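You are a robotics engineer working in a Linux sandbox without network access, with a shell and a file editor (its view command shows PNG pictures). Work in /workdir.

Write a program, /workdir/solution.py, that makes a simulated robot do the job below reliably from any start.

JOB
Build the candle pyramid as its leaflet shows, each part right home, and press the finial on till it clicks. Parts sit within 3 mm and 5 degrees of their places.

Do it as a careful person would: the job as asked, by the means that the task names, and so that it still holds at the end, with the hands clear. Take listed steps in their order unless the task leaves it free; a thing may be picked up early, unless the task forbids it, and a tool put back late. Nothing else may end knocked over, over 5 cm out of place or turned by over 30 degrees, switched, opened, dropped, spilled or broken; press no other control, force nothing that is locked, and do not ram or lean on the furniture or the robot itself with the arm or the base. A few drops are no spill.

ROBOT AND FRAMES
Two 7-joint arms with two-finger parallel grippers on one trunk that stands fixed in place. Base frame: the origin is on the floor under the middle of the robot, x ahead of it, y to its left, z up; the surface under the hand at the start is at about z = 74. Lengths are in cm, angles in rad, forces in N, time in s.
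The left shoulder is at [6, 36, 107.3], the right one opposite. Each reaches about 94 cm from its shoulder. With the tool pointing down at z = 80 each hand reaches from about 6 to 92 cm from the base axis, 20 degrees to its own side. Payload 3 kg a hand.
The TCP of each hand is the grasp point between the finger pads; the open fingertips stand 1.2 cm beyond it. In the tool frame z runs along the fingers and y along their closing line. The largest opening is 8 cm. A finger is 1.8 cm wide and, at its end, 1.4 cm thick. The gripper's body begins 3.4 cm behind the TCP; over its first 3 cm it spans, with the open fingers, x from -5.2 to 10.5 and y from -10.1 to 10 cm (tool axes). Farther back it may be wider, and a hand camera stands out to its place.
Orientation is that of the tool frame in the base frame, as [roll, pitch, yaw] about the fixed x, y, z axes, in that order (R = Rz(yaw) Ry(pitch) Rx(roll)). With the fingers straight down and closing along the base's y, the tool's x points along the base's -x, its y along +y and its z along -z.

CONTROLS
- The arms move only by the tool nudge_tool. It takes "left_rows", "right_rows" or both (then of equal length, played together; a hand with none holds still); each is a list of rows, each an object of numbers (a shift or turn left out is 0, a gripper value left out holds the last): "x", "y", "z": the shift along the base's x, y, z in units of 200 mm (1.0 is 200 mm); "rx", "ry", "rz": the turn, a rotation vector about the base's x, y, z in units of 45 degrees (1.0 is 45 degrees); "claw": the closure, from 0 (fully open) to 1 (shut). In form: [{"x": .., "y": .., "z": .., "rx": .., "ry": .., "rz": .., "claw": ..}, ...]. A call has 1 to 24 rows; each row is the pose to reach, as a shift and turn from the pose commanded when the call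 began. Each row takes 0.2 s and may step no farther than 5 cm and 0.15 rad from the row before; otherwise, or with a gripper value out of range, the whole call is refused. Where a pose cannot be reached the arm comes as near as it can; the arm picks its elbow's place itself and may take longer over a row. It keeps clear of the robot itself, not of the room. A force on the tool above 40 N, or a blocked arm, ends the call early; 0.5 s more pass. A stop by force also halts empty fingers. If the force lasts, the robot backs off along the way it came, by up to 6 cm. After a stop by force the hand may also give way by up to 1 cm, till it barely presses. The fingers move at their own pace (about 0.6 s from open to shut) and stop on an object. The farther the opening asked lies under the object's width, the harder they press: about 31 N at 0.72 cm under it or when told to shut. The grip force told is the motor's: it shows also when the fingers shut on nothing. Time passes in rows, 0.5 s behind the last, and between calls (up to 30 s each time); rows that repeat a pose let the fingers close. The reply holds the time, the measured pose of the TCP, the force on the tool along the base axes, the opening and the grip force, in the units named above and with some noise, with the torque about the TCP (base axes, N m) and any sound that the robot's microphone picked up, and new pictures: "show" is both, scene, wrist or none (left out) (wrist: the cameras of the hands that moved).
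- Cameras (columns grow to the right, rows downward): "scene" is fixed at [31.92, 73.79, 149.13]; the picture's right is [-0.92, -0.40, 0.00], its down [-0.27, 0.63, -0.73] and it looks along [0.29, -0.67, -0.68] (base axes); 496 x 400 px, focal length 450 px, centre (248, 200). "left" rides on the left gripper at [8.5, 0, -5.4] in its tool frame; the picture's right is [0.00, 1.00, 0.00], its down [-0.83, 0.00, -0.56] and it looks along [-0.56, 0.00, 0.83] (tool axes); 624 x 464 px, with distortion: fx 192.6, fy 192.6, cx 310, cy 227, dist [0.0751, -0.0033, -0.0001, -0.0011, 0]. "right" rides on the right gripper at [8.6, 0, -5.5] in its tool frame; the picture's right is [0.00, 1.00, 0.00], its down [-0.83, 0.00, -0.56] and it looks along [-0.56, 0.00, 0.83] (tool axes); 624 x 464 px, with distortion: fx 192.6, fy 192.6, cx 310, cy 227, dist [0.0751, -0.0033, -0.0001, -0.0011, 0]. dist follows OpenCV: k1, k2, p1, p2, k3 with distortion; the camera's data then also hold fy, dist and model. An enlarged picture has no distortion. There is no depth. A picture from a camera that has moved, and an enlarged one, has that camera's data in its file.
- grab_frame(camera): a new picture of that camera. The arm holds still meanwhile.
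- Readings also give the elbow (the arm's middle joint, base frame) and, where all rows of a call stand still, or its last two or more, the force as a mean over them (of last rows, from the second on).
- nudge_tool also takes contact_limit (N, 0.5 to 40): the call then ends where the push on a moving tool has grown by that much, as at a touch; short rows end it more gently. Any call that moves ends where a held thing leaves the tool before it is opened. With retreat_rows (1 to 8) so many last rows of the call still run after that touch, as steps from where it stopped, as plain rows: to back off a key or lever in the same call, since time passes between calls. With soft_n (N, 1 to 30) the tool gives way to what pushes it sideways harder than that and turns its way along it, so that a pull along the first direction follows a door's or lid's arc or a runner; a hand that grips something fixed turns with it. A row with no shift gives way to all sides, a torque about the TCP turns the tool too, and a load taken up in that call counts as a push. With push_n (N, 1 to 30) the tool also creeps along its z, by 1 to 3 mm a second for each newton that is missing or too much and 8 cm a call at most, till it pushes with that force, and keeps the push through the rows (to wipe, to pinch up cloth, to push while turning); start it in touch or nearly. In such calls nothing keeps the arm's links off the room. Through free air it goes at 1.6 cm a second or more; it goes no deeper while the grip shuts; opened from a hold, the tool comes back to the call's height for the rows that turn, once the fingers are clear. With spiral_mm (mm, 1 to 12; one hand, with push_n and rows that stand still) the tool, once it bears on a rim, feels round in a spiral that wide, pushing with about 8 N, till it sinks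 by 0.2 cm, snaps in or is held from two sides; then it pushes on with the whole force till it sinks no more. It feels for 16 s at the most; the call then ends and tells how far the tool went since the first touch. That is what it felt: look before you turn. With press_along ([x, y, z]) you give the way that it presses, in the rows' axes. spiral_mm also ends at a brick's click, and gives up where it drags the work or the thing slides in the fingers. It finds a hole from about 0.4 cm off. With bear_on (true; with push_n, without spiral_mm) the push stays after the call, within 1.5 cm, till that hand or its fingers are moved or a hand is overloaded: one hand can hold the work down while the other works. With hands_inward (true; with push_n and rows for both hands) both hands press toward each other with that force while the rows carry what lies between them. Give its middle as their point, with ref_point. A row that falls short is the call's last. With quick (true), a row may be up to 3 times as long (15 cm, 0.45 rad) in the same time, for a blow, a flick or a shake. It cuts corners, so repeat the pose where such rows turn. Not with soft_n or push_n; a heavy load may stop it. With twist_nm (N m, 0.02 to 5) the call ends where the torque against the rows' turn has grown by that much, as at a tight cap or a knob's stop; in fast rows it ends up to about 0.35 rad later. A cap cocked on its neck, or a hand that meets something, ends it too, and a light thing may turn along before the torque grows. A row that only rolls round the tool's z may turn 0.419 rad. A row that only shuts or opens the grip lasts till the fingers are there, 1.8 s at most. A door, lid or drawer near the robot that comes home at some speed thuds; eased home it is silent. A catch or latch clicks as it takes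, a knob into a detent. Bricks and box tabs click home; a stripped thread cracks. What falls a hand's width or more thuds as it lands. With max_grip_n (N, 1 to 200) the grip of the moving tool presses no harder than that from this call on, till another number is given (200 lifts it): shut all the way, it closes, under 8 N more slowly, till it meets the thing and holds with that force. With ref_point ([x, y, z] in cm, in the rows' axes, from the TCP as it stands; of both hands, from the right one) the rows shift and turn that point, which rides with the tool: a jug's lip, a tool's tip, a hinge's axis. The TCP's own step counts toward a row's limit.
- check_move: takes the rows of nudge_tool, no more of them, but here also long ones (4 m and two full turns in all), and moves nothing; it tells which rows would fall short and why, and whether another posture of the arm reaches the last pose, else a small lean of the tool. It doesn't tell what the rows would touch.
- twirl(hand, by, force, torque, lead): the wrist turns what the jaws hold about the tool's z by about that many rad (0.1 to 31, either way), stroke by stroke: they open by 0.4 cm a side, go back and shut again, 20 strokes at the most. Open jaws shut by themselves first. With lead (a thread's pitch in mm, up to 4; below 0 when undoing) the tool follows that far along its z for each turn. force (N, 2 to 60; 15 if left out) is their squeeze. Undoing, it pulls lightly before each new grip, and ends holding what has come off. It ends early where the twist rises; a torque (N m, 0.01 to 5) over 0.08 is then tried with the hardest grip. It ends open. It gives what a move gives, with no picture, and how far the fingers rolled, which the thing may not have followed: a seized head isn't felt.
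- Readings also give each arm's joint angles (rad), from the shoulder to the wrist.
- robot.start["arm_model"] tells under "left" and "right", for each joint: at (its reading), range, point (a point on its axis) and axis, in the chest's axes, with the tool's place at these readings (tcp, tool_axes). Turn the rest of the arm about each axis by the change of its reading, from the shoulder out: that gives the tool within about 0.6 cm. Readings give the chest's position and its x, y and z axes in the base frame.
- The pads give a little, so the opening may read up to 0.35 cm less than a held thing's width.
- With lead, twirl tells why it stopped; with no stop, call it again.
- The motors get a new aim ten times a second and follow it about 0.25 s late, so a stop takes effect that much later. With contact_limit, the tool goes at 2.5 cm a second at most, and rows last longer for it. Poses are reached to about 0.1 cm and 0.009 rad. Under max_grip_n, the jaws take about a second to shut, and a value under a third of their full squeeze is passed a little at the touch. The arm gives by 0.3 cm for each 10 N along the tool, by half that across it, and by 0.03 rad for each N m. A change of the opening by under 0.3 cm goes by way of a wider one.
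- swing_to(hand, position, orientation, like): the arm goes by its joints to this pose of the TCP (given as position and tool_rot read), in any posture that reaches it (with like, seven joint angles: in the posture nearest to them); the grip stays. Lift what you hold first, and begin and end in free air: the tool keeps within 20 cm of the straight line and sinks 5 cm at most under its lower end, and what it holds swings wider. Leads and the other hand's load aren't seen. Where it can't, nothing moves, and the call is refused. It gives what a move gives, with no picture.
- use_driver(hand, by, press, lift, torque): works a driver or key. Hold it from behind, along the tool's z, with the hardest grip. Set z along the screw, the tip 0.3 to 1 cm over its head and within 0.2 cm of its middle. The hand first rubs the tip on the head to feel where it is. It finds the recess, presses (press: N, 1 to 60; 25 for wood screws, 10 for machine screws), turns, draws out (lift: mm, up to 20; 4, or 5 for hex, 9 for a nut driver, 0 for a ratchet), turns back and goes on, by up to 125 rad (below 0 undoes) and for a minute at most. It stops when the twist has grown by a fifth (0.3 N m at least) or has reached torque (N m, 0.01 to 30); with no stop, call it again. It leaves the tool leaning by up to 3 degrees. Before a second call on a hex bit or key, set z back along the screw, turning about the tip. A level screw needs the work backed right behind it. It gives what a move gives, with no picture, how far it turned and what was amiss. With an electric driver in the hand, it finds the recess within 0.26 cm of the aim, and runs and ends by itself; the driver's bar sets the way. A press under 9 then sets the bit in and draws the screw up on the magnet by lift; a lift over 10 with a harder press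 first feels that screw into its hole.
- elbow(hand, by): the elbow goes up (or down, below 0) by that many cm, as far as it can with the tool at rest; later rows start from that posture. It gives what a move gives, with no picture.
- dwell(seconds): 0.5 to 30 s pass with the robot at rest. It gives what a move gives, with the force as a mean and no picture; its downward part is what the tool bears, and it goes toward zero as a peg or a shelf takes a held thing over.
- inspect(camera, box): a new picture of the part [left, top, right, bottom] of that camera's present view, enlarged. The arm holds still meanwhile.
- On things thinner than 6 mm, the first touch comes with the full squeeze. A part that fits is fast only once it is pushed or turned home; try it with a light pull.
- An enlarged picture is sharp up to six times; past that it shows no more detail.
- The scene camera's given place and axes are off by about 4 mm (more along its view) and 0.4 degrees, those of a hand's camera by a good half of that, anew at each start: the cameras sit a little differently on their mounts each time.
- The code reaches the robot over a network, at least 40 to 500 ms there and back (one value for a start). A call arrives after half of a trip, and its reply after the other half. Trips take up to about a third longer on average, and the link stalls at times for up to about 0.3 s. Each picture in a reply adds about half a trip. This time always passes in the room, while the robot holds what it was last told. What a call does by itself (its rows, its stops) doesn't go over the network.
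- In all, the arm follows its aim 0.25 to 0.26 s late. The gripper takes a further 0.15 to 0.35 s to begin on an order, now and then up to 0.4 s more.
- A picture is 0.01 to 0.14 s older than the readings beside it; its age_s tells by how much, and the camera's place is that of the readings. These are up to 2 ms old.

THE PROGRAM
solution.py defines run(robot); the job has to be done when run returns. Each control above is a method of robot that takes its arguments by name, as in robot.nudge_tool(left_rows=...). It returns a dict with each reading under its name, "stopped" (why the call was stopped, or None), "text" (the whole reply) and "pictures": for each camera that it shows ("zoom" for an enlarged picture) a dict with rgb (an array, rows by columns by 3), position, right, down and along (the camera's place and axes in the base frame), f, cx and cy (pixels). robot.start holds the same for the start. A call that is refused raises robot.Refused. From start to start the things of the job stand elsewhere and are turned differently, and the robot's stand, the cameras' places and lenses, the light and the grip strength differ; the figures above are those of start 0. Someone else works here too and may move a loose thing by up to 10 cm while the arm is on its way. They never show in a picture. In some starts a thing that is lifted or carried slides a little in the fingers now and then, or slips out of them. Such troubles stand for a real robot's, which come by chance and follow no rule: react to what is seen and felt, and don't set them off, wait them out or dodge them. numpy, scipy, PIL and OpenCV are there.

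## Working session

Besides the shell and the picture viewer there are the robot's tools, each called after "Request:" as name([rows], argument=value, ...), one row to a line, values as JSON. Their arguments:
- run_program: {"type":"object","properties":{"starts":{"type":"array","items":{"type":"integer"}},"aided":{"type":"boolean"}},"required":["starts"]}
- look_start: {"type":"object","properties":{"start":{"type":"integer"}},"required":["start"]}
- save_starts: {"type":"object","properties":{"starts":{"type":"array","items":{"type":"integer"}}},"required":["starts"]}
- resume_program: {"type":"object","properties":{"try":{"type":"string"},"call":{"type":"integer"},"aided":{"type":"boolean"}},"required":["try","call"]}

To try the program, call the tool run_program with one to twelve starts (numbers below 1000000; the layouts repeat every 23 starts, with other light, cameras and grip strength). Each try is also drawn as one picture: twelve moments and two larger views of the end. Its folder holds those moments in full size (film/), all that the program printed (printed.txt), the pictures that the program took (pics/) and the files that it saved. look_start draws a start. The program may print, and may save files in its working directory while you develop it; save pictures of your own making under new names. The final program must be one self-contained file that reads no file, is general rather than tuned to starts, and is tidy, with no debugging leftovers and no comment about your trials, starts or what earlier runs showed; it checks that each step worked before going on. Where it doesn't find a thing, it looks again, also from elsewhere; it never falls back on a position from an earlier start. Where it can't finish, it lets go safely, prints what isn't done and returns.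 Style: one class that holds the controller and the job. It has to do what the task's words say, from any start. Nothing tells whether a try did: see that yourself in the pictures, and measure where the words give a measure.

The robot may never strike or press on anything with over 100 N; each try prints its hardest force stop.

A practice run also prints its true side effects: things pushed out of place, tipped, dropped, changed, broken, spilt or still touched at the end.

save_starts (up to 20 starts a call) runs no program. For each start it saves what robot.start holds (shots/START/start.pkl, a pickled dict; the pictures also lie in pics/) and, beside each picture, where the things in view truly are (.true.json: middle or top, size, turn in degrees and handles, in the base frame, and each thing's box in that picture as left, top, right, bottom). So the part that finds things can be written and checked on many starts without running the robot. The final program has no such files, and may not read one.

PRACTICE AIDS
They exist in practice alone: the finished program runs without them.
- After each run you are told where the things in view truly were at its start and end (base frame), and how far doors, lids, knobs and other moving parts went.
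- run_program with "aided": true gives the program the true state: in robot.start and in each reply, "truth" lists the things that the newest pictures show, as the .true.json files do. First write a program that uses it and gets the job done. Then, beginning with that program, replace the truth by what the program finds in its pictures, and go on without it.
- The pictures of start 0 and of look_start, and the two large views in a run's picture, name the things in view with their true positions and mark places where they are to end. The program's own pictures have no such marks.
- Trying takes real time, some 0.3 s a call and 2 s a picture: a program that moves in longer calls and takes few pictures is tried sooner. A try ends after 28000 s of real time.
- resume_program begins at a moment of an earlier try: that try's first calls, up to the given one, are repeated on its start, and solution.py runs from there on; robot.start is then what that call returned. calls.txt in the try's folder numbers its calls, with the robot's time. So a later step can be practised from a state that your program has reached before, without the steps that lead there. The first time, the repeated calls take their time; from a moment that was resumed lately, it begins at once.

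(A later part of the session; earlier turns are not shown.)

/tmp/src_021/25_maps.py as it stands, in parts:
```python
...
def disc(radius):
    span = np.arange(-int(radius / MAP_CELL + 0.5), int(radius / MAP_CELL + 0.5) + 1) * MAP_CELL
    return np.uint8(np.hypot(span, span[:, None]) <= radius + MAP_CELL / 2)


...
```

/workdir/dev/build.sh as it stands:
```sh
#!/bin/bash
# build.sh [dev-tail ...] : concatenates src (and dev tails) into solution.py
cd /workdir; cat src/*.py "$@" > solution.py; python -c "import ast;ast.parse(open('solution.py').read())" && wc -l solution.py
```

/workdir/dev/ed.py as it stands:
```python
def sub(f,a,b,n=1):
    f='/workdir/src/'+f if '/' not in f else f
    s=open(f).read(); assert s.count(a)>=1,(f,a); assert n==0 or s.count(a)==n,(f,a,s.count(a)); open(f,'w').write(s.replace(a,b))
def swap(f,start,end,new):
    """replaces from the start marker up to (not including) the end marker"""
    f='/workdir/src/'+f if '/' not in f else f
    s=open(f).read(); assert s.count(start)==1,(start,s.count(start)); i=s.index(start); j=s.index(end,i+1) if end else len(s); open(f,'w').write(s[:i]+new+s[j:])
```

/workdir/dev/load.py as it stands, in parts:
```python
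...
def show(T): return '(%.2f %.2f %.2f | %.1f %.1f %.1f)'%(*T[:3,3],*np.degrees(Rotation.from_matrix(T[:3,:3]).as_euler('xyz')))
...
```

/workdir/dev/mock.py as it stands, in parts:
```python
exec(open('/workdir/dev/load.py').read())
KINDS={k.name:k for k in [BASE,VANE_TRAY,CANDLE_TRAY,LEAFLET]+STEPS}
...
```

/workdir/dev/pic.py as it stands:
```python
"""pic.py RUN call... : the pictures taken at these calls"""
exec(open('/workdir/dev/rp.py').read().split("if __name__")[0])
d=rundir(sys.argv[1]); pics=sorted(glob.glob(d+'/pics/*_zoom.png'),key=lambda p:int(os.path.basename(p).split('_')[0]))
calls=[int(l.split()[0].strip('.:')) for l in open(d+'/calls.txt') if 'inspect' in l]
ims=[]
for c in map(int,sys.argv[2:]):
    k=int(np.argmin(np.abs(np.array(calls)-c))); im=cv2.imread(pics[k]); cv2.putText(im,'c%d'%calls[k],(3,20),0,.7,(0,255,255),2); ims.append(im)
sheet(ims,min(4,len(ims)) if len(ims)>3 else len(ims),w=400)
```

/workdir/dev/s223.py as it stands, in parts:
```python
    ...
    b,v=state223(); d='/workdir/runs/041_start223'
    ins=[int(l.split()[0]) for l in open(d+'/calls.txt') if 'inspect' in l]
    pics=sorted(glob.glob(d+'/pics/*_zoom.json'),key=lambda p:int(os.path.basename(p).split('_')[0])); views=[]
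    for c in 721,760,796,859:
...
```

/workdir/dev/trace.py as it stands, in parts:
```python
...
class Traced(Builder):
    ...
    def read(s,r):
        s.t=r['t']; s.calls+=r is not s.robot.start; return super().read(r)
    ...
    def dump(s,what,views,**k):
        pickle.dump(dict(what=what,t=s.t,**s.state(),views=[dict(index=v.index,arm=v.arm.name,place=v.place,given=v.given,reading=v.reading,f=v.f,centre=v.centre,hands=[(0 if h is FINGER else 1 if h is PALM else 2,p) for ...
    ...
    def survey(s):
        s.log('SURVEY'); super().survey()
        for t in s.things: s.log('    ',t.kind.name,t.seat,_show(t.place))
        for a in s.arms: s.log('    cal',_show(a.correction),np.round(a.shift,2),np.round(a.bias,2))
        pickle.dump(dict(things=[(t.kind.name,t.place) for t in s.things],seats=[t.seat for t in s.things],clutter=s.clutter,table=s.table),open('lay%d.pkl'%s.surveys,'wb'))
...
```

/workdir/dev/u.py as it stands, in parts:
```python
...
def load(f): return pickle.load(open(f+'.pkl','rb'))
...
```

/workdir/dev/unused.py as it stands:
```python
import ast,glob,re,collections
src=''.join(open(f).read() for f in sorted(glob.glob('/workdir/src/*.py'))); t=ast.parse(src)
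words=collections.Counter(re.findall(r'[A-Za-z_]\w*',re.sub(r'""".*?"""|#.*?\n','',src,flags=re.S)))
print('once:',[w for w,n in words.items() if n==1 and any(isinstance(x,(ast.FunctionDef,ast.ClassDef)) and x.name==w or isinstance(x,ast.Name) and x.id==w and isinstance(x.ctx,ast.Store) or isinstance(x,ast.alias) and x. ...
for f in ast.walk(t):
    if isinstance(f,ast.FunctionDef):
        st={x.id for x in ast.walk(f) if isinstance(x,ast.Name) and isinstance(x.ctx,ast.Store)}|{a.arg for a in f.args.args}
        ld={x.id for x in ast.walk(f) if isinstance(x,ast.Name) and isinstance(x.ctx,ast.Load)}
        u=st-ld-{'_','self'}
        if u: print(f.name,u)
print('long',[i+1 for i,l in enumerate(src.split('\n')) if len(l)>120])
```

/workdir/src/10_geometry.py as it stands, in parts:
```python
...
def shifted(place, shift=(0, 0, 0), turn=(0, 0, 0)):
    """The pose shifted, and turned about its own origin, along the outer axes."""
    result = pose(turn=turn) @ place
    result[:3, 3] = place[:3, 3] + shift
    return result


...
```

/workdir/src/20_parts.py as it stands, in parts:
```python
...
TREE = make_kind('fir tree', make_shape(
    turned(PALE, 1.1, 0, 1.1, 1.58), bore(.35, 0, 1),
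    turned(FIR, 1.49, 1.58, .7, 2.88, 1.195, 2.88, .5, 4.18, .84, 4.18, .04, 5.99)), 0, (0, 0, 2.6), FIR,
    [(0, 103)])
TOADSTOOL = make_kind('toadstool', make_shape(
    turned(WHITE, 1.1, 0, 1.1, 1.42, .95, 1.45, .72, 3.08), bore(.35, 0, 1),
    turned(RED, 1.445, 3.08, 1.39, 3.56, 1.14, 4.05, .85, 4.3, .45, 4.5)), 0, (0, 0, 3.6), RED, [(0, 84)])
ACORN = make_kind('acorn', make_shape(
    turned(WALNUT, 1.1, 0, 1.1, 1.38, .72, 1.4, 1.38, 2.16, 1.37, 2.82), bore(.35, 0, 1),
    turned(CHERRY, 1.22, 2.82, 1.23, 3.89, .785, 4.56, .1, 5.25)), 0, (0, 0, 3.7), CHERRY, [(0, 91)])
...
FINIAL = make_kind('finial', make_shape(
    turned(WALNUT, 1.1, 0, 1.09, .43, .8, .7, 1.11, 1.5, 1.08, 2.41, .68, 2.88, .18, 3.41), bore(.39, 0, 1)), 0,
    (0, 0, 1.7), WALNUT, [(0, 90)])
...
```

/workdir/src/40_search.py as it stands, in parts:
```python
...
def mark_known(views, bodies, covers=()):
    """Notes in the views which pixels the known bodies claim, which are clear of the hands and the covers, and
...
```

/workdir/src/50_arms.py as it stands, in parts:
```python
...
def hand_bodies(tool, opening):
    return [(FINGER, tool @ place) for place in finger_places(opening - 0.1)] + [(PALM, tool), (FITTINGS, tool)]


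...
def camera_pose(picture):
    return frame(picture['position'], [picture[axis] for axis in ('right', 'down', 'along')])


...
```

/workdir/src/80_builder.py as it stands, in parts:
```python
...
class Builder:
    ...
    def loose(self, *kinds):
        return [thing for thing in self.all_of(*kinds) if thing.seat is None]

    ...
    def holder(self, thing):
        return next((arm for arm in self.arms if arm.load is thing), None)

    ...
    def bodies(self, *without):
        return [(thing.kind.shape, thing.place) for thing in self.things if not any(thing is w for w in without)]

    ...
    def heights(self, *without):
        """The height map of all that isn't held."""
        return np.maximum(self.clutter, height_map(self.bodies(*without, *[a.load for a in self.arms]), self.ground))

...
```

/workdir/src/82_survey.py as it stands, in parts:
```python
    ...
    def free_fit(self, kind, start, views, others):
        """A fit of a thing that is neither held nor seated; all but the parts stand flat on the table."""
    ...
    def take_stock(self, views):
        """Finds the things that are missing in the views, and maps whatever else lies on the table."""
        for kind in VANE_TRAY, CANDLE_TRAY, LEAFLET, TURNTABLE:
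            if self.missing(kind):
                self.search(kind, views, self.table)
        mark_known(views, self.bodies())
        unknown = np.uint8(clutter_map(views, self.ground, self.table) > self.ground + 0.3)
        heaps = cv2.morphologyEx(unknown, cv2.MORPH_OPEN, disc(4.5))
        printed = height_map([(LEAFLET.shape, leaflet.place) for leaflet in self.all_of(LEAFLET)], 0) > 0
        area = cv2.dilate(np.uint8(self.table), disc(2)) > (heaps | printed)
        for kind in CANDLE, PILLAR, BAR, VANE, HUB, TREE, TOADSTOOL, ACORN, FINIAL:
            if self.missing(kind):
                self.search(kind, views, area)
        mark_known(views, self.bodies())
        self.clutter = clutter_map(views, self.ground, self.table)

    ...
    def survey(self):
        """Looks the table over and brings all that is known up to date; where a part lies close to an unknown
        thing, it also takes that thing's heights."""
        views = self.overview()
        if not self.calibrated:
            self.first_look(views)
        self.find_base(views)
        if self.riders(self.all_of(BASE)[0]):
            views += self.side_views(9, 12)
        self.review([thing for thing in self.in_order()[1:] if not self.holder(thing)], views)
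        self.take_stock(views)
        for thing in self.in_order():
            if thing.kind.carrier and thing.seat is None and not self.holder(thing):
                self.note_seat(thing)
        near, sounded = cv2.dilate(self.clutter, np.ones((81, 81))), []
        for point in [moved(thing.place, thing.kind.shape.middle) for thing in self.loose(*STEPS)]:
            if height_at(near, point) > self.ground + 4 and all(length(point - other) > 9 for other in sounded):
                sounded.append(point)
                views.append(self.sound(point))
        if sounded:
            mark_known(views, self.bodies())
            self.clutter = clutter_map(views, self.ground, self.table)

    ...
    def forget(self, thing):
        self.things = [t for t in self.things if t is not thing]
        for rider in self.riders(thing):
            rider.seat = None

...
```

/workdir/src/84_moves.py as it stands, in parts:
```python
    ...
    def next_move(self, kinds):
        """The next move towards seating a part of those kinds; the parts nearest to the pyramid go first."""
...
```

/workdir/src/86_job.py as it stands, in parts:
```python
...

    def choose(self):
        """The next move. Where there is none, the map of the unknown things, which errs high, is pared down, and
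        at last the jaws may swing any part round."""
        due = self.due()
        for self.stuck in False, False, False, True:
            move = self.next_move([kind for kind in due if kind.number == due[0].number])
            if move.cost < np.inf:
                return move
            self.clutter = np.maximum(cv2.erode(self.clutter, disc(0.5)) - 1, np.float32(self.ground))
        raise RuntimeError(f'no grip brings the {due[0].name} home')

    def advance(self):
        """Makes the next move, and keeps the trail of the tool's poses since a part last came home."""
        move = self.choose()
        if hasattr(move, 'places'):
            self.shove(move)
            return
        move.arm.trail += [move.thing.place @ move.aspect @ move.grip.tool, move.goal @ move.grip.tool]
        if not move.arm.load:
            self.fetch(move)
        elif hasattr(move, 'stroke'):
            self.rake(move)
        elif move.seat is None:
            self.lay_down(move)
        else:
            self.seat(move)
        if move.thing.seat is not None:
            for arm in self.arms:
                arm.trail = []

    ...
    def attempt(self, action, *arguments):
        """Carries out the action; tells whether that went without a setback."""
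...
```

```bash
cd /workdir && export OMP_NUM_THREADS=1 && cat runs/042_start242/pics/159_zoom.json | head -c 600; echo; cat > dev/replay.py <<'E'
exec(open('/workdir/dev/load.py').read())
import json
class Rob:
    Refused=ValueError
class Replay(Builder):
    def __init__(s,run,st,model=None):
        r=Rob(); r.start=pickle.load(open(f'/workdir/shots/{model or st}/start.pkl','rb')); super().__init__(r)
        d=f'/workdir/runs/{run}_start{st}'; s.pics=sorted(glob.glob(d+'/pics/*_zoom.json'),key=lambda p:int(os.path.basename(p).split('_')[0]))
        s.ins=[int(l.split()[0]) for l in open(d+'/calls.txt') if 'inspect' in l]; s.k=0
    def seek(s,c): s.k=s.ins.index(c)
    def travel(s,*a,**k): pass
    def move(s,*a,**k): pass
    def stay(s,arm,*a,**k): arm.tool=shifted(arm.reading,arm.bias+arm.shift)
    def take_post(s,*a): return True
    def sound(s,p): print('  sound',p.round(1)); return super().sound(p)
    def snap(s,arm,*a):
        p=s.pics[s.k]; s.k+=1; j=json.load(open(p)); arm.reading=camera_pose(j)@inverse(arm.lens.mount); s.stay(arm)
        v=Record(arm=arm,reading=arm.reading,given=camera_pose(j),f=j['f'],centre=np.array([j['cx'],j['cy']]),codes=None,ridges=None,surface=None,image=cv2.GaussianBlur(cv2.imread(p[:-4]+'png')[...,::-1].copy(),(0,0),.8),hands=[b for a in s.arms for b in hand_bodies(a.tool,a.opening)])
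        v.place=shifted(v.given@arm.correction,arm.shift); mark_known([v],[]); return v
    def adopt(s,kind,starts,views):
        if kind in (ACORN,TOADSTOOL,TREE,FINIAL) and len(starts)>1 and s.loud:
            for f in [s.free_fit(kind,t,views,s.bodies()) for t in starts]: print('    cand',kind.name,show(f.place),'%.2f/%.2f shown %.1f'%(f.score,f.quality,f.shown))
        super().adopt(kind,starts,views)
    loud=True
    def tell(s):
        for t in s.things: print('  ',t.kind.name,t.seat,show(t.place))
E
sed -n 1,400p src/40_search.py
```

```text
{"position": [71.07, 27.68, 79.73], "right": [0.9999, 0.0106, -0.0076], "down": [0.0113, -0.4111, 0.9116], "along": [0.0066, -0.9116, -0.4112], "f": 533.4, "cx": 310.1, "cy": -19.0, "age_s": 0.068}
# ---------------------------------------------------------------- finding a thing in pictures
# Each material's log tones against those of the table top: three means, then three spreads.
TONES = np.array([[.31, -.11, .25, .05, .07, .35], [.44, -.31, -.05, .05, .06, .35], [.47, -.07, -.50, .08, .06, .35],
                  [.69, -.33, -.35, .08, .07, .35], [1.1, .00, -.85, .20, .08, .35], [-.32, -.30, -.45, .10, .08, .35],
                  [.50, -.85, -.25, .09, .22, .50], [.26, .03, .05, .04, .04, .35], [.17, .15, .00, .04, .04, .30],
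                  [.00, .00, -.05, .04, .04, .30], [.22, .06, .40, .04, .04, .25]])
TONE_LOW, TONE_CELL, TONE_BINS = np.array([-.6, -1.4, -2.2]), np.array([.032, .032, .22]), (64, 58, 16)
HEADINGS = 8


def affinity_table():
    """For each material and colour code, how well the colour suits it compared with the best material."""
    tones = TONE_LOW + TONE_CELL * (np.indices(TONE_BINS).reshape(3, -1).T + 0.5)
    density = np.array([(1 + np.square((tones - t[:3]) / t[3:]).sum(1) / 5) ** -4 for t in TONES])
    return np.sqrt(density / np.maximum(density.max(0), 0.03)).astype(np.float32)


AFFINITY = affinity_table()


def log_tones(rgb):
    """Red and blue against green, and green itself, as logarithms."""
    red, green, blue = np.moveaxis(np.log(np.asarray(rgb, np.float32) + 6), -1, 0)
    return np.stack([red - green, blue - green, green], -1)


def table_tone(views):
    """The tone of the green table top, as the commonest greenish one."""
    tones = np.concatenate([log_tones(v.image[::4, ::4]).reshape(-1, 3) for v in views])
    tone = np.median(tones[np.argsort(tones[:, 0])[:len(tones) // 6]], 0)
    for _ in range(3):
        tone = np.median(tones[length(tones[:, :2] - tone[:2]) < 0.08], 0)
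    return tone


def colour_codes(view):
    if view.codes is None:
        cells = ((log_tones(view.image) - view.arm.tone - TONE_LOW) / TONE_CELL).astype(np.int32)
        view.codes = np.ravel_multi_index(tuple(np.moveaxis(cells, -1, 0)), TONE_BINS, 'clip').astype(np.uint16)
    return view.codes


def ridge_maps(view):
    """For each heading of an edge's normal, the distance to the nearest such edge in quarter pixels."""
    if view.ridges is None:
        tones = np.log(np.float32(view.image) + 25)
        gx, gy = (cv2.Sobel(tones, cv2.CV_32F, dx, 1 - dx) / 8 for dx in (1, 0))
        xx, xy, yy = (gx * gx).sum(-1), (gx * gy).sum(-1), (gy * gy).sum(-1)
        angle, slope = 0.5 * np.arctan2(2 * xy, xx - yy), 4000 * np.sqrt(xx + yy)
        ridges = cv2.Canny(np.int16(slope * np.cos(angle)), np.int16(slope * np.sin(angle)), 90, 170, L2gradient=True)
        masks = [(ridges == 0) | (np.abs(wrapped(angle - k * np.pi / HEADINGS, np.pi)) > 0.34) for k in range(HEADINGS)]
        view.ridges = np.uint8([np.minimum(4 * cv2.distanceTransform(np.uint8(m), cv2.DIST_L2, 3), 255) for m in masks])
    return view.ridges


def silhouettes(view, bodies):
    """The outline in the view, the material and the greatest depth of each solid of the bodies, farthest first."""
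    found = []
    for shape, place in bodies:
        for solid in shape.solids:
            pixels, depth = pixels_of(view, moved(place, solid.corners))
            if np.sum(depth > 1) > 2:
                hull = cv2.convexHull(np.int32(np.clip(pixels[depth > 1], -3000, 3000)))
                found.append(Record(hull=hull, material=solid.material, depth=depth.max()))
    return sorted(found, key=lambda outline: -outline.depth)


def painted(view, outlines):
    """An image in which each pixel has a bit set for each material of the outlines that cover it."""
    layers = {}
    for outline in outlines:
        layer = layers.setdefault(outline.material, np.zeros(view.image.shape[:2], np.uint8))
        cv2.fillConvexPoly(layer, outline.hull, 1)
    return sum((np.uint16(cv2.dilate(layer, np.ones((3, 3)))) << material for material, layer in layers.items()),
               np.zeros(view.image.shape[:2], np.uint16))


def mark_known(views, bodies, covers=()):
    """Notes in the views which pixels the known bodies claim, which are clear of the hands and the covers, and
    how deep each pixel sees."""
    for view in views:
        outlines = silhouettes(view, [*bodies, *view.hands])
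        view.claimed = painted(view, outlines)
        view.clear = (view.claimed >> STEEL == 0) & (painted(view, silhouettes(view, covers)) == 0)
        view.clear[[0, -1]] = view.clear[:, [0, -1]] = False
        view.depths = np.full(view.clear.shape, np.inf, np.float32)
        for outline in outlines:
            cv2.fillConvexPoly(view.depths, outline.hull, outline.depth)
        view.depths[~view.clear] = -np.inf


def few(count, most):
    return np.random.default_rng(0).permutation(count)[:most]


def read_pixels(view, local):
    """Row, column and whether it is seen, for points in the camera's axes."""
    pixels = view.f * local[..., :2] / np.maximum(local[..., 2:], 0.5) + view.centre + 0.5
    column, row = (np.clip(pixels[..., k], 0, view.image.shape[1 - k] - 1).astype(np.int32) for k in (0, 1))
    return row, column, local[..., 2] < view.depths[row, column]


def colour_evidence(view, material, row, column):
    """A colour that a known thing accounts for counts for less."""
    return AFFINITY[material, colour_codes(view)[row, column]] * (1 - 0.5 * (view.claimed[row, column] >> material & 1))


def likeness(shape, poses, views, blur=None, samples=40):
    """How well the views show the shape at each pose: by its colours and, given a blur (cm), its edges too."""
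    index = few(len(shape.faces), samples)
    faces, materials = shape.faces[index].astype(np.float32), shape.materials[index]
    index = few(len(shape.edges), 700)
    edges, crease = shape.edges[index].astype(np.float32), shape.crease[index]
    sums = np.zeros((4, len(poses)))
    for view in views:
        local = (inverse(view.place) @ poses).astype(np.float32)
        middle = local[:, :3, :3] @ shape.middle + local[:, :3, 3]
        near = np.flatnonzero(in_picture(view, view.f * middle[:, :2] / np.maximum(middle[:, 2:], 0.5) + view.centre,
                                         -0.5 * view.f * shape.radius / np.maximum(middle[:, 2:], 5)))
        turns, shifts = local[near, :3, :3].transpose(0, 2, 1), local[near, :3, 3]
        eyes = -np.einsum('nij,nj->ni', turns, shifts)

        def facing(samples, k):
            return eyes @ samples[:, k].T - (samples[:, 0] * samples[:, k]).sum(1)

        row, column, seen = read_pixels(view, faces[:, 0] @ turns + shifts[:, None])
        weight = seen * np.maximum(facing(faces, 1), 0) / length(eyes)[:, None]
        sums[:2, near] += (weight * colour_evidence(view, materials, row, column)).sum(1), weight.sum(1)
        if blur:
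            a, b = facing(edges, 2) > 0, facing(edges, 3) > 0
            n, k = np.nonzero(np.where(a & b, crease != 0, (a ^ b) & (crease >= 0)))
            points, along = (edges[k, :2] @ turns[n]).transpose(1, 0, 2)
            points = points + shifts[n]
            along = along[:, :2] * points[:, 2:] - points[:, :2] * along[:, 2:]
            way = np.rint(np.arctan2(along[:, 0], -along[:, 1]) * HEADINGS / np.pi).astype(int) % HEADINGS
            row, column, seen = read_pixels(view, points)
            miss = ridge_maps(view)[way, row, column] * points[:, 2] / (4 * view.f * blur)
            weight = seen * np.where(a & b, 0.4, 1.0)[n, k]
            sums[2:, near] += np.bincount(n, weight / (1 + miss ** 2), len(near)), np.bincount(n, weight, len(near))
    colour = sums[0] / (sums[1] + samples / 25)
    return colour * (sums[2] / (sums[3] + 8) if blur else 1)


def settled(shape, poses, floor):
    """The poses, each raised or lowered till the shape rests on the floor map."""
    points = np.vstack([shape.hull[few(len(shape.hull), 90)], shape.edges[few(len(shape.edges), 40), 0]])
    points = points @ poses[:, :3, :3].transpose(0, 2, 1) + poses[:, None, :3, 3]
    poses = poses.copy()
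    poses[:, 2, 3] += (height_at(floor, points) - points[..., 2]).max(1)
    return poses


def jiggled(shape, poses, spread, spin_spread, count, random):
    """For each pose, itself and count - 1 others near it."""
    turns = random.normal(size=(len(poses), count, 3)) * spread / shape.radius
    turns[..., :2] *= random.random((len(poses), count, 1)) < 0.5
    own = random.normal(size=(len(poses), count, 1)) * spin_spread * UP
    shifts = random.normal(size=turns.shape) * spread * 0.7
    turns[:, 0] = own[:, 0] = shifts[:, 0] = 0
    result = np.repeat(poses, count, 0)
    middles = result[:, :3, :3] @ shape.middle + result[:, :3, 3] + shifts.reshape(-1, 3)
    outer, inner = (Rotation.from_rotvec(t.reshape(-1, 3)).as_matrix() for t in (turns, own))
    result[:, :3, :3] = outer @ result[:, :3, :3] @ inner
    result[:, :3, 3] = middles - result[:, :3, :3] @ shape.middle
    return result


def distinct(kind, poses, scores, count):
    """Indices of the best poses that differ in place or, for up to three at a place, in attitude."""
    marks, chosen = poses[:, :3, :3] @ kind.mark + poses[:, :3, 3], []
    axes = poses[:, :3, 2] if kind.period < 3 else poses[:, :3, :3].reshape(-1, 9) / 1.4
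    for i in np.argsort(-scores):
        close = [j for j in chosen if length(marks[i] - marks[j]) < 0.6 * kind.shape.radius]
        if len(close) < 3 and all(length(axes[i] - axes[j]) > 0.45 for j in close):
            chosen.append(i)
        if len(chosen) == count:
            break
    return chosen


def polished(kind, poses, views, spread, floor=None):
    """The poses after a random search near each, on the floor map if there is one; the best first."""
    random = np.random.default_rng(0)
    for spread in np.geomspace(spread, 0.12, 9):
        poses = jiggled(kind.shape, poses, spread, 0.6 * spread * kind.period * (kind.period < 3.2), 28, random)
        poses = poses if floor is None else settled(kind.shape, poses, floor)
        scores = likeness(kind.shape, poses, views, max(spread, 0.18), 70).reshape(-1, 28)
        poses = poses[28 * np.arange(len(scores)) + scores.argmax(1)]
    return [poses[i] for i in distinct(kind, poses, scores.max(1), len(poses))]


def guesses(kind, views, floor, area, count):
    """Likely poses of a kind of thing that rests on the floor map within the area's cells, best first."""
    shape, stride = kind.shape, max(2, int(kind.shape.radius / 2.5))
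    spots = MAP_ORIGIN + MAP_CELL * stride * np.argwhere(area[::stride, ::stride])
    seeds, scores = [], []
    for rest in kind.rests:
        period = kind.period if abs(rest[2, 2]) > 0.99 and kind.period < 4 else 2 * np.pi
        attitudes = np.array([spin(2 * np.pi * k / 20) @ rest for k in range(max(1, round(20 * period / 2 / np.pi)))])
        attitudes[:, :3, 3] = -attitudes[:, :3, :3] @ kind.mark
        marks = np.c_[spots, height_at(floor, spots) - moved(attitudes[0], shape.hull)[:, 2].min()]
        sums = np.zeros((2, len(marks)))
        for view in views:
            row, column, seen = read_pixels(view, moved(inverse(view.place), marks))
            sums += seen * colour_evidence(view, kind.material, row, column), seen
        likely = sums[0] / (sums[1] + 0.2)
        marks = marks[np.argsort(-likely)[:min(900, np.sum(likely > 0.3))]]
        poses = np.tile(attitudes, (len(marks), 1, 1, 1))
        poses[..., :3, 3] += marks[:, None]
        score = likeness(shape, poses.reshape(-1, 4, 4), views).reshape(poses.shape[:2])
        best = np.arange(len(marks))[:, None], np.argsort(-score, 1)[:, :2]
        seeds += list(poses[best].reshape(-1, 4, 4))
        scores += list(score[best].ravel())
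    if not seeds:
        return []
    poses = np.array(seeds)[np.argsort(scores)[-1500:]]
    spread = 0.25 + 0.07 * shape.radius
    poses = poses[distinct(kind, poses, likeness(shape, poses, views, spread), count)]
    return polished(kind, poses, views, 1.3 * spread, floor)[:count]


def colour_match(shape, place, views, others):
    """The share of the shape's visible faces that has the right colour, and how much of them is visible."""
    index = few(len(shape.faces), 4000)
    points = moved(place, shape.faces[index, 0])
    index = index[np.any([in_picture(view, pixels_of(view, points)[0]) for view in views], 0)][:240]
    points, normals = moved(place, shape.faces[index, 0]), shape.faces[index, 1] @ place[:3, :3].T
    sums = np.array([0, 2.0])
    for view in views:
        eye = view.place[:3, 3]
        row, column, _ = read_pixels(view, moved(inverse(view.place), points))
        weight = np.maximum((unit(eye - points) * normals).sum(1), 0) * in_picture(view, pixels_of(view, points)[0])
        weight[weight > 0] *= ~hidden(points[weight > 0], eye, [(shape, place), *others, *view.hands])
        sums += weight @ AFFINITY[shape.materials[index], colour_codes(view)[row, column]], weight.sum()
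    return sums[0] / sums[1], sums[1] / 60


def judged_fit(shape, start, views, others, spreads, about=None, reach=0.5):
    """A fit in the views that show the shape best, with a score from its edges and its colours."""
    def worth(view):
        pixels, depth = pixels_of(view, points)
        shown = in_picture(view, pixels) & ~hidden(points, view.place[:3, 3], [*others, *view.hands])
        return np.mean(shown * view.f / depth)

    points = moved(start, shape.faces[few(len(shape.faces), 16), 0])
    views = sorted(views, key=worth)[-5:] if len(views) > 5 else views
    fit = fit_shape(shape, start, views, others, reach, spreads, about)
    colour, fit.shown = colour_match(shape, fit.place, views, others)
    fit.score = fit.quality * colour
    return fit


def peg_evidence(place, views, others):
    """How much the views speak for a vane's peg at the place, or against it; only the peg tells its way up."""
    fit = judged_fit(VANE_PEG, place, views, [*others, (VANE.shape, place)], np.full(6, 0.015), reach=0.15)
    return fit.shown * (fit.score - 0.2)


def coincides(shape, place, bodies):
    """Whether much of the shape lies within another like it, or within a small thing."""
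    points = moved(place, shape.faces[few(len(shape.faces), 60), 0])
    return any(np.mean(shape_distance(other, moved(inverse(where), points)) < 0.35) > 0.4
               for other, where in bodies if other is shape or other.radius < 10)


def shares(views, points, *materials):
    """For each material, the share of the views that show it at the points."""
    sums = np.zeros((len(materials) + 1, *points.shape[:-1]), np.float32)
    for view in views:
        row, column, seen = read_pixels(view, moved(np.float32(inverse(view.place)), points))
        codes = colour_codes(view)[row, column]
        sums += [seen * (AFFINITY[material, codes] > 0.7) for material in materials] + [seen]
    return sums[:-1] / np.maximum(sums[-1], 1)


def map_points(height):
    return np.dstack([MAP_SPOTS, np.full(MAP_SHAPE, height, np.float32)])


def patches(mask, radius, least):
    """The cells, as (column, row), of each patch of a mask that is that wide and has that many cells."""
    opened = cv2.morphologyEx(np.uint8(mask), cv2.MORPH_OPEN, disc(radius))
    _, labels, stats, _ = cv2.connectedComponentsWithStats(opened)
    return [cv2.findNonZero(np.uint8(labels == k)) for k in 1 + np.flatnonzero(stats[1:, cv2.CC_STAT_AREA] >= least)]


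def table_cells(views, ground):
    """The cells within the outline of the green table top."""
    green = patches(shares(views, map_points(ground), TABLE)[0] > 0.45, 0.75, 500)
    if not green:
        raise RuntimeError('the table is not in sight')
    return cv2.fillConvexPoly(np.zeros(MAP_SHAPE, np.uint8), cv2.convexHull(np.vstack(green)), 1) > 0


def tray_guesses(kind, views, ground, table):
    """Poses of a tray on the patches of felt, the best first."""
    poses = []
    for cells in patches(table & (shares(views, map_points(ground + TRAY_TOP), FELT)[0] > 0.3), 0.5, 3000):
        corners = MAP_ORIGIN + MAP_CELL * cv2.boxPoints(cv2.minAreaRect(cells))[:, ::-1]
        for k in range(4):
            x, y = corners[k - 1] - corners[k], corners[k - 3] - corners[k]
            for along, across in (x, y), (y, x):
                middle = corners[k] + 16 * unit(along) + 12.5 * unit(across)
                poses += [pose((*middle, ground), (0, 0, np.arctan2(*way[::-1]))) for way in (along, -along)]
    if not poses:
        return []
    scores = likeness(kind.key, np.array(poses), views, samples=200) * likeness(kind.shape, np.array(poses), views, 0.5)
    return [poses[k] for k in np.argsort(-scores)[:3]]


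def surface_heights(view, second, ground):
    """For each pixel of a view, the height at which a second view shows the same texture; infinite if at none."""
    def texture(image):
        tones = np.log(np.float32(image).sum(-1) + 30)
        tones -= cv2.blur(tones, (15, 15))
        return tones / np.sqrt(cv2.blur(tones * tones, (15, 15)) + 1e-4)

    pixels = np.dstack(np.indices(view.clear.shape)[::-1])[::2, ::2]
    rays = np.dstack([(pixels - view.centre) / view.f, np.ones(pixels.shape[:2])]) @ view.place[:3, :3].T
    own, other = texture(view.image)[::2, ::2], texture(second.image) * second.clear
    eye, levels = view.place[:3, 3], ground + np.arange(-1, 16, 0.3)
    matches = np.array([
        cv2.blur(own * sampled(other, pixels_of(second, eye + rays * (level - eye[2]) / rays[..., 2:])[0]), (9, 9))
        for level in levels])
    heights = np.float32(np.where(matches.max(0) > 0.6, levels[matches.argmax(0)], np.inf))
    return cv2.resize(cv2.medianBlur(heights, 5), view.clear.shape[::-1], interpolation=cv2.INTER_NEAREST)


def clutter_map(views, ground, table):
    """The heights of the things on the table that nothing known accounts for, carved by the sight of bare table
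    and of lower surfaces."""
    cells = np.argwhere(cv2.erode(np.uint8(table), disc(2))[::2, ::2]) * 2
    heights = np.full(MAP_SHAPE, ground, np.float32)
    for height in ground + np.arange(0.6, 12):
        points = np.c_[MAP_SPOTS[tuple(cells.T)], np.full(len(cells), height)]
        bare, strange = np.zeros((2, len(cells)), int)
        for view in views:
            row, column, _ = read_pixels(view, moved(inverse(view.place), points))
            seen = view.clear[row, column]
            plain = AFFINITY[[[TABLE], [FELT]], colour_codes(view)[row, column]].max(0) > 0.5
            bare += seen & (plain | (view.surface is not None and view.surface[row, column] < height - 0.6))
            strange += seen * ~plain * np.where(view.claimed[row, column] & ~np.uint16(1 << FELT), -1, 2)
        cells = cells[(bare == 0) & (strange > 0)]
        heights[tuple(cells.T)] = height + 0.7
    return cv2.morphologyEx(cv2.dilate(heights, np.ones((2, 2))), cv2.MORPH_OPEN, np.ones((5, 5)))
```

```bash
cd /workdir && export OMP_NUM_THREADS=1 && cat > /tmp/r1.py <<'E'
exec(open('/workdir/dev/replay.py').read())
b=Replay('042',242); b.survey(); b.tell(); print(b.k,b.ins[b.k])
pickle.dump((b.things and [(t.kind.name,t.place) for t in b.things],b.clutter,b.table),open('/tmp/s242.pkl','wb'))
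im=cv2.applyColorMap(np.uint8(np.clip((b.heights()-b.ground)*18,0,255)),cv2.COLORMAP_JET); im[~b.table]//=2; cv2.imwrite('/tmp/m.png',cv2.resize(im[::-1,::-1],None,fx=2,fy=2))
E
time python /tmp/r1.py; python dev/pic.py 042_242 2 4 6 8 10 12 14 17 19 21 23 26; sed -n 1,12p src/25_maps.py
```

```text
    cand fir tree (56.59 40.02 73.99 | -0.0 0.2 -9.8) 0.60/0.67 shown 1.7
    cand fir tree (56.20 38.42 77.56 | 174.8 51.1 -109.8) 0.11/0.32 shown 1.3
    cand fir tree (55.73 39.02 79.17 | -177.3 30.0 -126.6) 0.10/0.26 shown 1.2
    cand toadstool (92.59 37.64 73.98 | -1.0 0.8 2.0) 0.51/0.63 shown 1.9
    cand toadstool (86.07 82.12 75.29 | 76.9 82.9 27.6) 0.30/0.38 shown 1.0
    cand toadstool (90.89 36.92 74.80 | -51.9 63.0 -22.9) 0.15/0.32 shown 2.0
    cand toadstool (110.13 -37.72 74.55 | -8.6 49.4 -5.9) 0.00/0.00 shown 0.0
    cand acorn (64.06 51.56 74.98 | -0.3 -0.3 13.4) 0.51/0.64 shown 1.2
    cand acorn (90.42 80.73 75.91 | 116.7 63.8 -16.5) 0.56/0.68 shown 0.6
    cand acorn (99.34 60.42 74.17 | 4.4 -11.1 29.2) 0.35/0.45 shown 0.8
    cand acorn (101.85 61.23 74.80 | 61.8 58.4 -92.4) 0.20/0.31 shown 0.8
    cand finial (84.80 -23.65 75.00 | 0.2 0.8 -9.9) 0.60/0.65 shown 4.4
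    cand finial (84.76 -23.12 78.39 | 177.6 18.3 85.0) 0.34/0.42 shown 3.9
    cand finial (83.13 -23.87 76.02 | -46.1 46.5 -47.7) 0.30/0.38 shown 4.7
    cand finial (69.90 17.61 77.24 | -27.9 83.5 70.3) 0.20/0.21 shown 4.2
  sound [85.9 51.1 78. ]
  sound [88.7 78.7 75.6]
   base None (72.78 13.03 73.95 | 0.0 0.0 0.0)
   vane tray None (74.46 -12.23 73.89 | 0.1 0.0 -0.0)
   candle tray None (73.92 42.59 73.89 | 0.0 0.1 0.1)
   leaflet None (96.98 -16.02 73.90 | 0.2 -0.1 -11.0)
   turntable None (75.45 47.59 74.83 | -0.1 -0.2 -59.9)
   candle None (85.98 34.55 74.83 | -0.7 0.1 1.6)
   candle None (85.93 40.05 74.85 | -0.9 0.4 -1.5)
   candle None (85.93 45.56 74.86 | -1.0 0.6 1.2)
   candle None (85.93 51.02 74.77 | -1.6 0.2 -0.7)
   pillar None (79.45 34.55 74.99 | -0.3 0.1 -0.5)
   pillar None (73.46 34.52 74.99 | -0.2 0.1 1.0)
   bridge bar None (77.34 -25.53 74.72 | 0.8 -5.0 70.2)
   vane None (61.48 -2.31 76.70 | -0.8 3.0 -89.8)
   vane None (82.29 -2.31 76.70 | 0.2 3.2 -89.8)
   vane None (71.89 -2.26 76.70 | 0.3 3.2 -90.1)
   vane None (66.68 -2.27 76.70 | -0.2 3.3 -90.1)
   vane None (55.41 13.55 75.19 | -36.2 8.0 73.6)
   vane None (85.61 11.08 75.18 | -36.9 7.8 67.8)
   hub None (66.76 -33.33 73.89 | -0.1 0.4 22.4)
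   fir tree None (56.77 39.94 73.95 | -0.2 0.1 -10.0)
   toadstool None (92.78 37.56 73.95 | -0.8 0.5 1.6)
   acorn None (90.27 80.73 76.23 | 122.5 62.4 -7.8)
   finial None (84.93 -23.74 74.77 | -0.6 0.5 -9.2)
16 38
# ---------------------------------------------------------------- height maps of the table
TABLE_HEIGHT = 74.0
MAP_ORIGIN, MAP_CELL, MAP_SHAPE = np.array([20.0, -75.0]), 0.25, (400, 640)
MAP_SPOTS = (MAP_ORIGIN + MAP_CELL * np.moveaxis(np.indices(MAP_SHAPE), 0, -1)).astype(np.float32)


def cells_of(points):
    return tuple(np.clip((points[..., k] - MAP_ORIGIN[k]) / MAP_CELL + 0.5, 0, MAP_SHAPE[k] - 1).astype(np.int32)
                 for k in (0, 1))


def height_at(heights, points):
real	0m26.176s
user	0m25.897s
sys	0m0.228s
```

View /tmp/a.png

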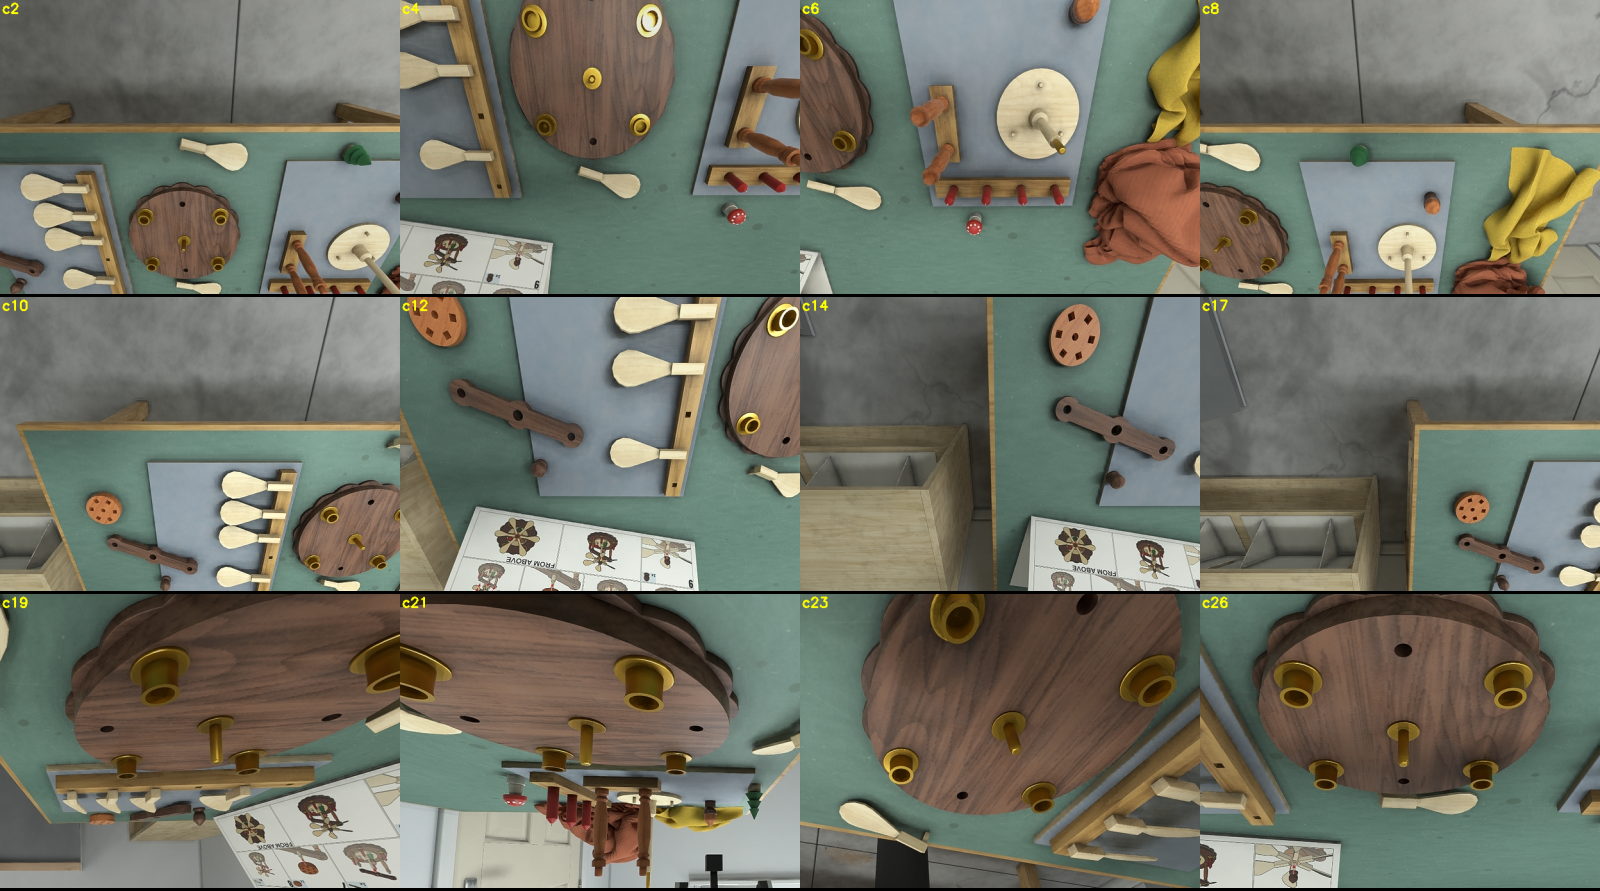

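View /tmp/m.png

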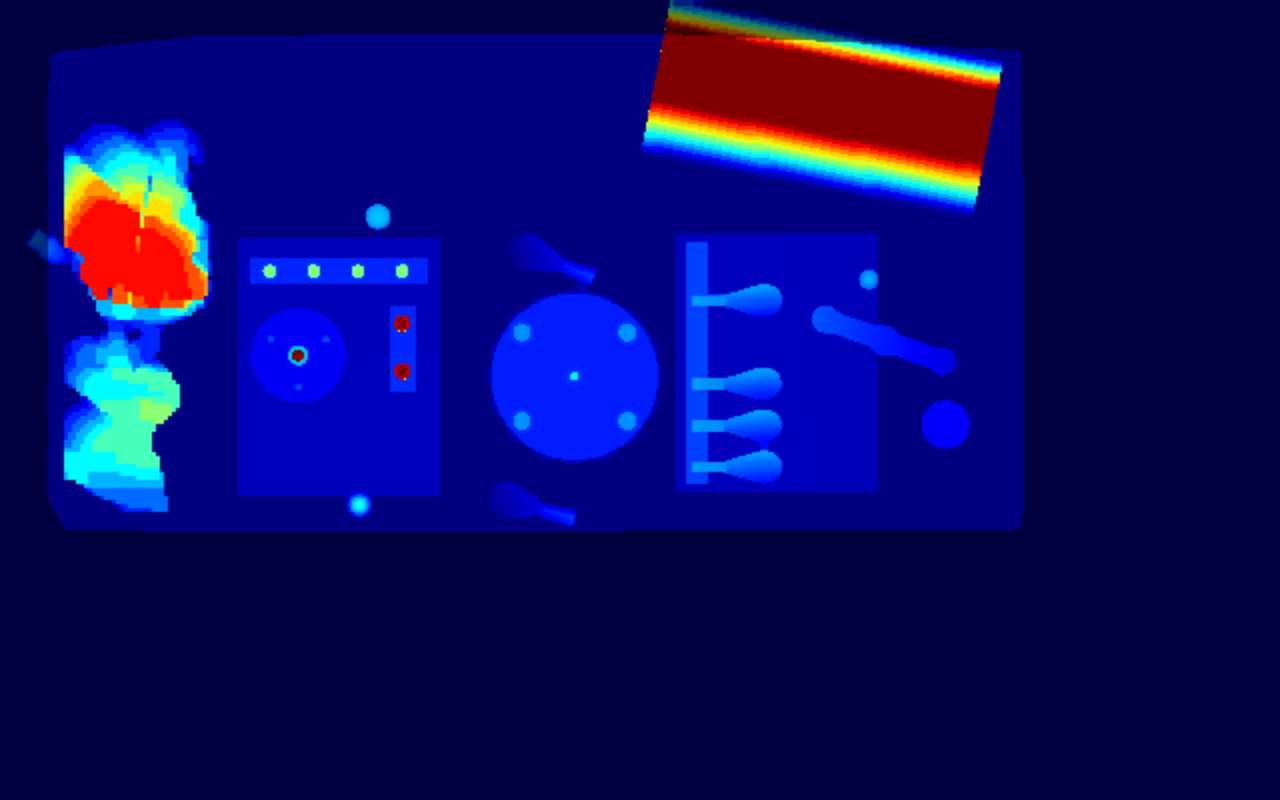

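```bash
cd /workdir && export OMP_NUM_THREADS=1 && cat > /tmp/e3.py <<'E'
exec(open('/workdir/dev/ed.py').read())
sub('82_survey.py','''        heaps = cv2.morphologyEx(unknown, cv2.MORPH_OPEN, disc(4.5))
''','''        heaps = cv2.morphologyEx(unknown, cv2.MORPH_OPEN, disc(4.5))
        heaps |= cv2.dilate(heaps, disc(6)) > cv2.erode(np.uint8(self.table), disc(2.5))    # on over the table's rim
''')
sub('82_survey.py','''                views.append(self.sound(point))
''','''                self.attempt(lambda: views.append(self.sound(point)))
''')
swap('86_job.py','''    def choose(self):''','''    def advance(self):''','''    def choose(self):
        """The next move. Where there is none, the map of the unknown things, which errs high, is pared down, and
        the jaws may swing any part round; at last the parts are forgotten, to be sought anew from elsewhere."""
        due = self.due()
        kinds = [kind for kind in due if kind.number == due[0].number]
        for self.stuck in False, False, False, True:
            move = self.next_move(kinds)
            if move.cost < np.inf:
                return move
            self.clutter = np.maximum(cv2.erode(self.clutter, disc(0.5)) - 1, np.float32(self.ground))
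        for thing in self.loose(*kinds):
            if not self.holder(thing):
                self.forget(thing)
        raise RuntimeError(f'no grip brings the {due[0].name} home')

''')
E
python /tmp/e3.py && time python /tmp/r1.py | grep -E 'acorn|toad|sound|^[0-9]'
```

```text
    cand toadstool (92.59 37.64 73.98 | -1.0 0.8 2.0) 0.51/0.63 shown 1.9
    cand toadstool (91.40 36.35 75.11 | 80.2 60.7 129.4) 0.17/0.40 shown 1.8
    cand toadstool (89.93 37.45 74.86 | -71.4 43.4 -76.2) 0.19/0.40 shown 2.0
    cand toadstool (110.15 -39.07 74.91 | -56.1 63.6 -48.6) 0.34/0.91 shown 0.1
    cand acorn (64.06 51.56 74.98 | -0.3 -0.3 13.4) 0.51/0.64 shown 1.2
    cand acorn (99.34 60.42 74.17 | 4.4 -11.1 29.2) 0.35/0.45 shown 0.8
    cand acorn (61.51 50.70 75.41 | 11.1 48.3 35.7) 0.25/0.38 shown 1.4
    cand acorn (101.85 61.23 74.80 | 61.8 58.4 -92.4) 0.20/0.31 shown 0.8
  sound [85.9 51.1 78. ]
   toadstool None (92.78 37.56 73.95 | -0.8 0.5 1.6)
   acorn None (64.24 51.48 74.90 | -0.1 -0.1 13.2)
14 34
real	0m24.654s
user	0m24.408s
sys	0m0.273s
```

```bash
cd /workdir && dev/build.sh && python dev/unused.py 2>&1 | tail -3; cp solution.py bak/solution_043.py; cp -r src bak/src_043
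```

```text
2455 solution.py
once: ['SimpleNamespace', 'inv', '__init__', 'run']
long []
```

Request:
run_program(starts=[242])

```text
start 242: the program ran to its end; ended at 2068 s after 1058 calls; force stops 0; side effects: none; picture: runs/044_start242/film.png
truly, at the start (base frame, cm): pyramid base middle [72.8, 13.0, 76.6], turned 180.0 degrees; turntable middle [75.5, 47.5, 83.4], turned -90.0 degrees; wooden fir tree middle [56.8, 39.9, 77.0], turned -118.0 degrees; wooden toadstool middle [92.8, 37.5, 76.3], turned -156.0 degrees; wooden acorn middle [64.3, 51.4, 77.5], turned 97.0 degrees; candle middle [86.0, 51.0, 78.1], turned -90.0 degrees; candle middle [86.0, 45.5, 78.1], turned -90.0 degrees; candle middle [86.0, 40.0, 78.1], turned -90.0 degrees; candle middle [86.0, 34.5, 78.1], turned -90.0 degrees; turned pillar middle [73.5, 34.5, 81.9], turned -90.0 degrees; turned pillar middle [79.5, 34.5, 81.9], turned -90.0 degrees; bridge bar middle [77.4, -25.6, 75.5], turned -110.0 degrees; vane hub middle [66.8, -33.3, 74.9], turned -38.0 degrees; vane middle [61.5, -7.3, 76.7], turned -90.0 degrees; vane middle [66.7, -7.3, 76.7], turned -90.0 degrees; vane middle [71.9, -7.3, 76.7], turned -90.0 degrees
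truly, at the end (base frame, cm): pyramid base middle [72.8, 13.0, 76.6], turned -180.0 degrees; turntable middle [72.8, 13.0, 84.9], turned 81.0 degrees; wooden fir tree middle [71.4, 16.7, 80.2], turned -140.0 degrees; wooden toadstool middle [70.3, 9.9, 79.5], turned -108.0 degrees; wooden acorn middle [76.8, 12.4, 79.8], turned 52.0 degrees; candle middle [78.3, 6.4, 79.6], turned -60.0 degrees; candle middle [67.3, 19.6, 79.6], turned -164.0 degrees; candle middle [67.3, 6.4, 79.6], turned -74.0 degrees; candle middle [78.4, 19.6, 79.6], turned 89.0 degrees; turned pillar middle [65.0, 13.0, 81.7], turned -145.0 degrees; turned pillar middle [80.6, 13.0, 81.7], turned 31.0 degrees; bridge bar middle [72.8, 13.0, 87.9], turned 0.0 degrees; vane hub middle [72.8, 13.0, 91.4], turned -179.0 degrees; vane middle [76.2, 19.2, 92.3], turned 61.0 degrees; vane middle [65.8, 12.9, 92.2], turned -179.0 degrees; vane middle [69.4, 6.9, 92.4], turned -119.0 degrees
Setback: no grip brings the vane home
Setback: no grip brings the vane home
Setback: no grip brings the vane home
Setback: no grip brings the vane home
Setback: no grip brings the vane home
Setback: no grip brings the vane home
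Setback: no grip brings the vane home
Setback: no grip brings the vane home
Setback: no grip brings the vane home
Setback: no grip brings the vane home
Setback: no grip brings the vane home
Setback: no grip brings the vane home
Setback: no grip brings the vane home
Setback: no grip brings the vane home
Not done: vane, finial.
```

```bash
cd /workdir; ls runs/044_start242/film; python - <<'E'
import glob,cv2,numpy as np,os
d='/workdir/runs/044_start242'
pics=sorted(glob.glob(d+'/pics/*_zoom.png'),key=lambda p:int(os.path.basename(p).split('_')[0]))
ins=[(int(l.split()[0]),float(l.split()[1])) for l in open(d+'/calls.txt') if 'inspect' in l]
L=[l.split() for l in open(d+'/calls.txt')]
print([(a[0],b[1]) for a,b in zip(L,L[1:]) if float(b[1])-float(a[1])>28])
ims=[]
for k in range(len(pics)-14,len(pics)-2):
    im=cv2.imread(pics[k]); s=min(400/im.shape[1],297/im.shape[0]); im=cv2.resize(im,None,fx=s,fy=s); c=np.zeros((298,400,3),np.uint8); c[:im.shape[0],:im.shape[1]]=im; cv2.putText(c,'c%d'%ins[k][0],(3,20),0,.7,(0,255,255),2); ims.append(c)
cv2.imwrite('/tmp/a.png',np.vstack([np.hstack(ims[i:i+4]) for i in range(0,12,4)]))
E
```

```text
00_0s.png
01_59s.png
02_144s.png
03_232s.png
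04_322s.png
05_451s.png
06_741s.png
07_1017s.png
08_1256s.png
09_1475s.png
10_1841s.png
11_2068s.png
[('211', '488.8'), ('231', '554.9')]
```

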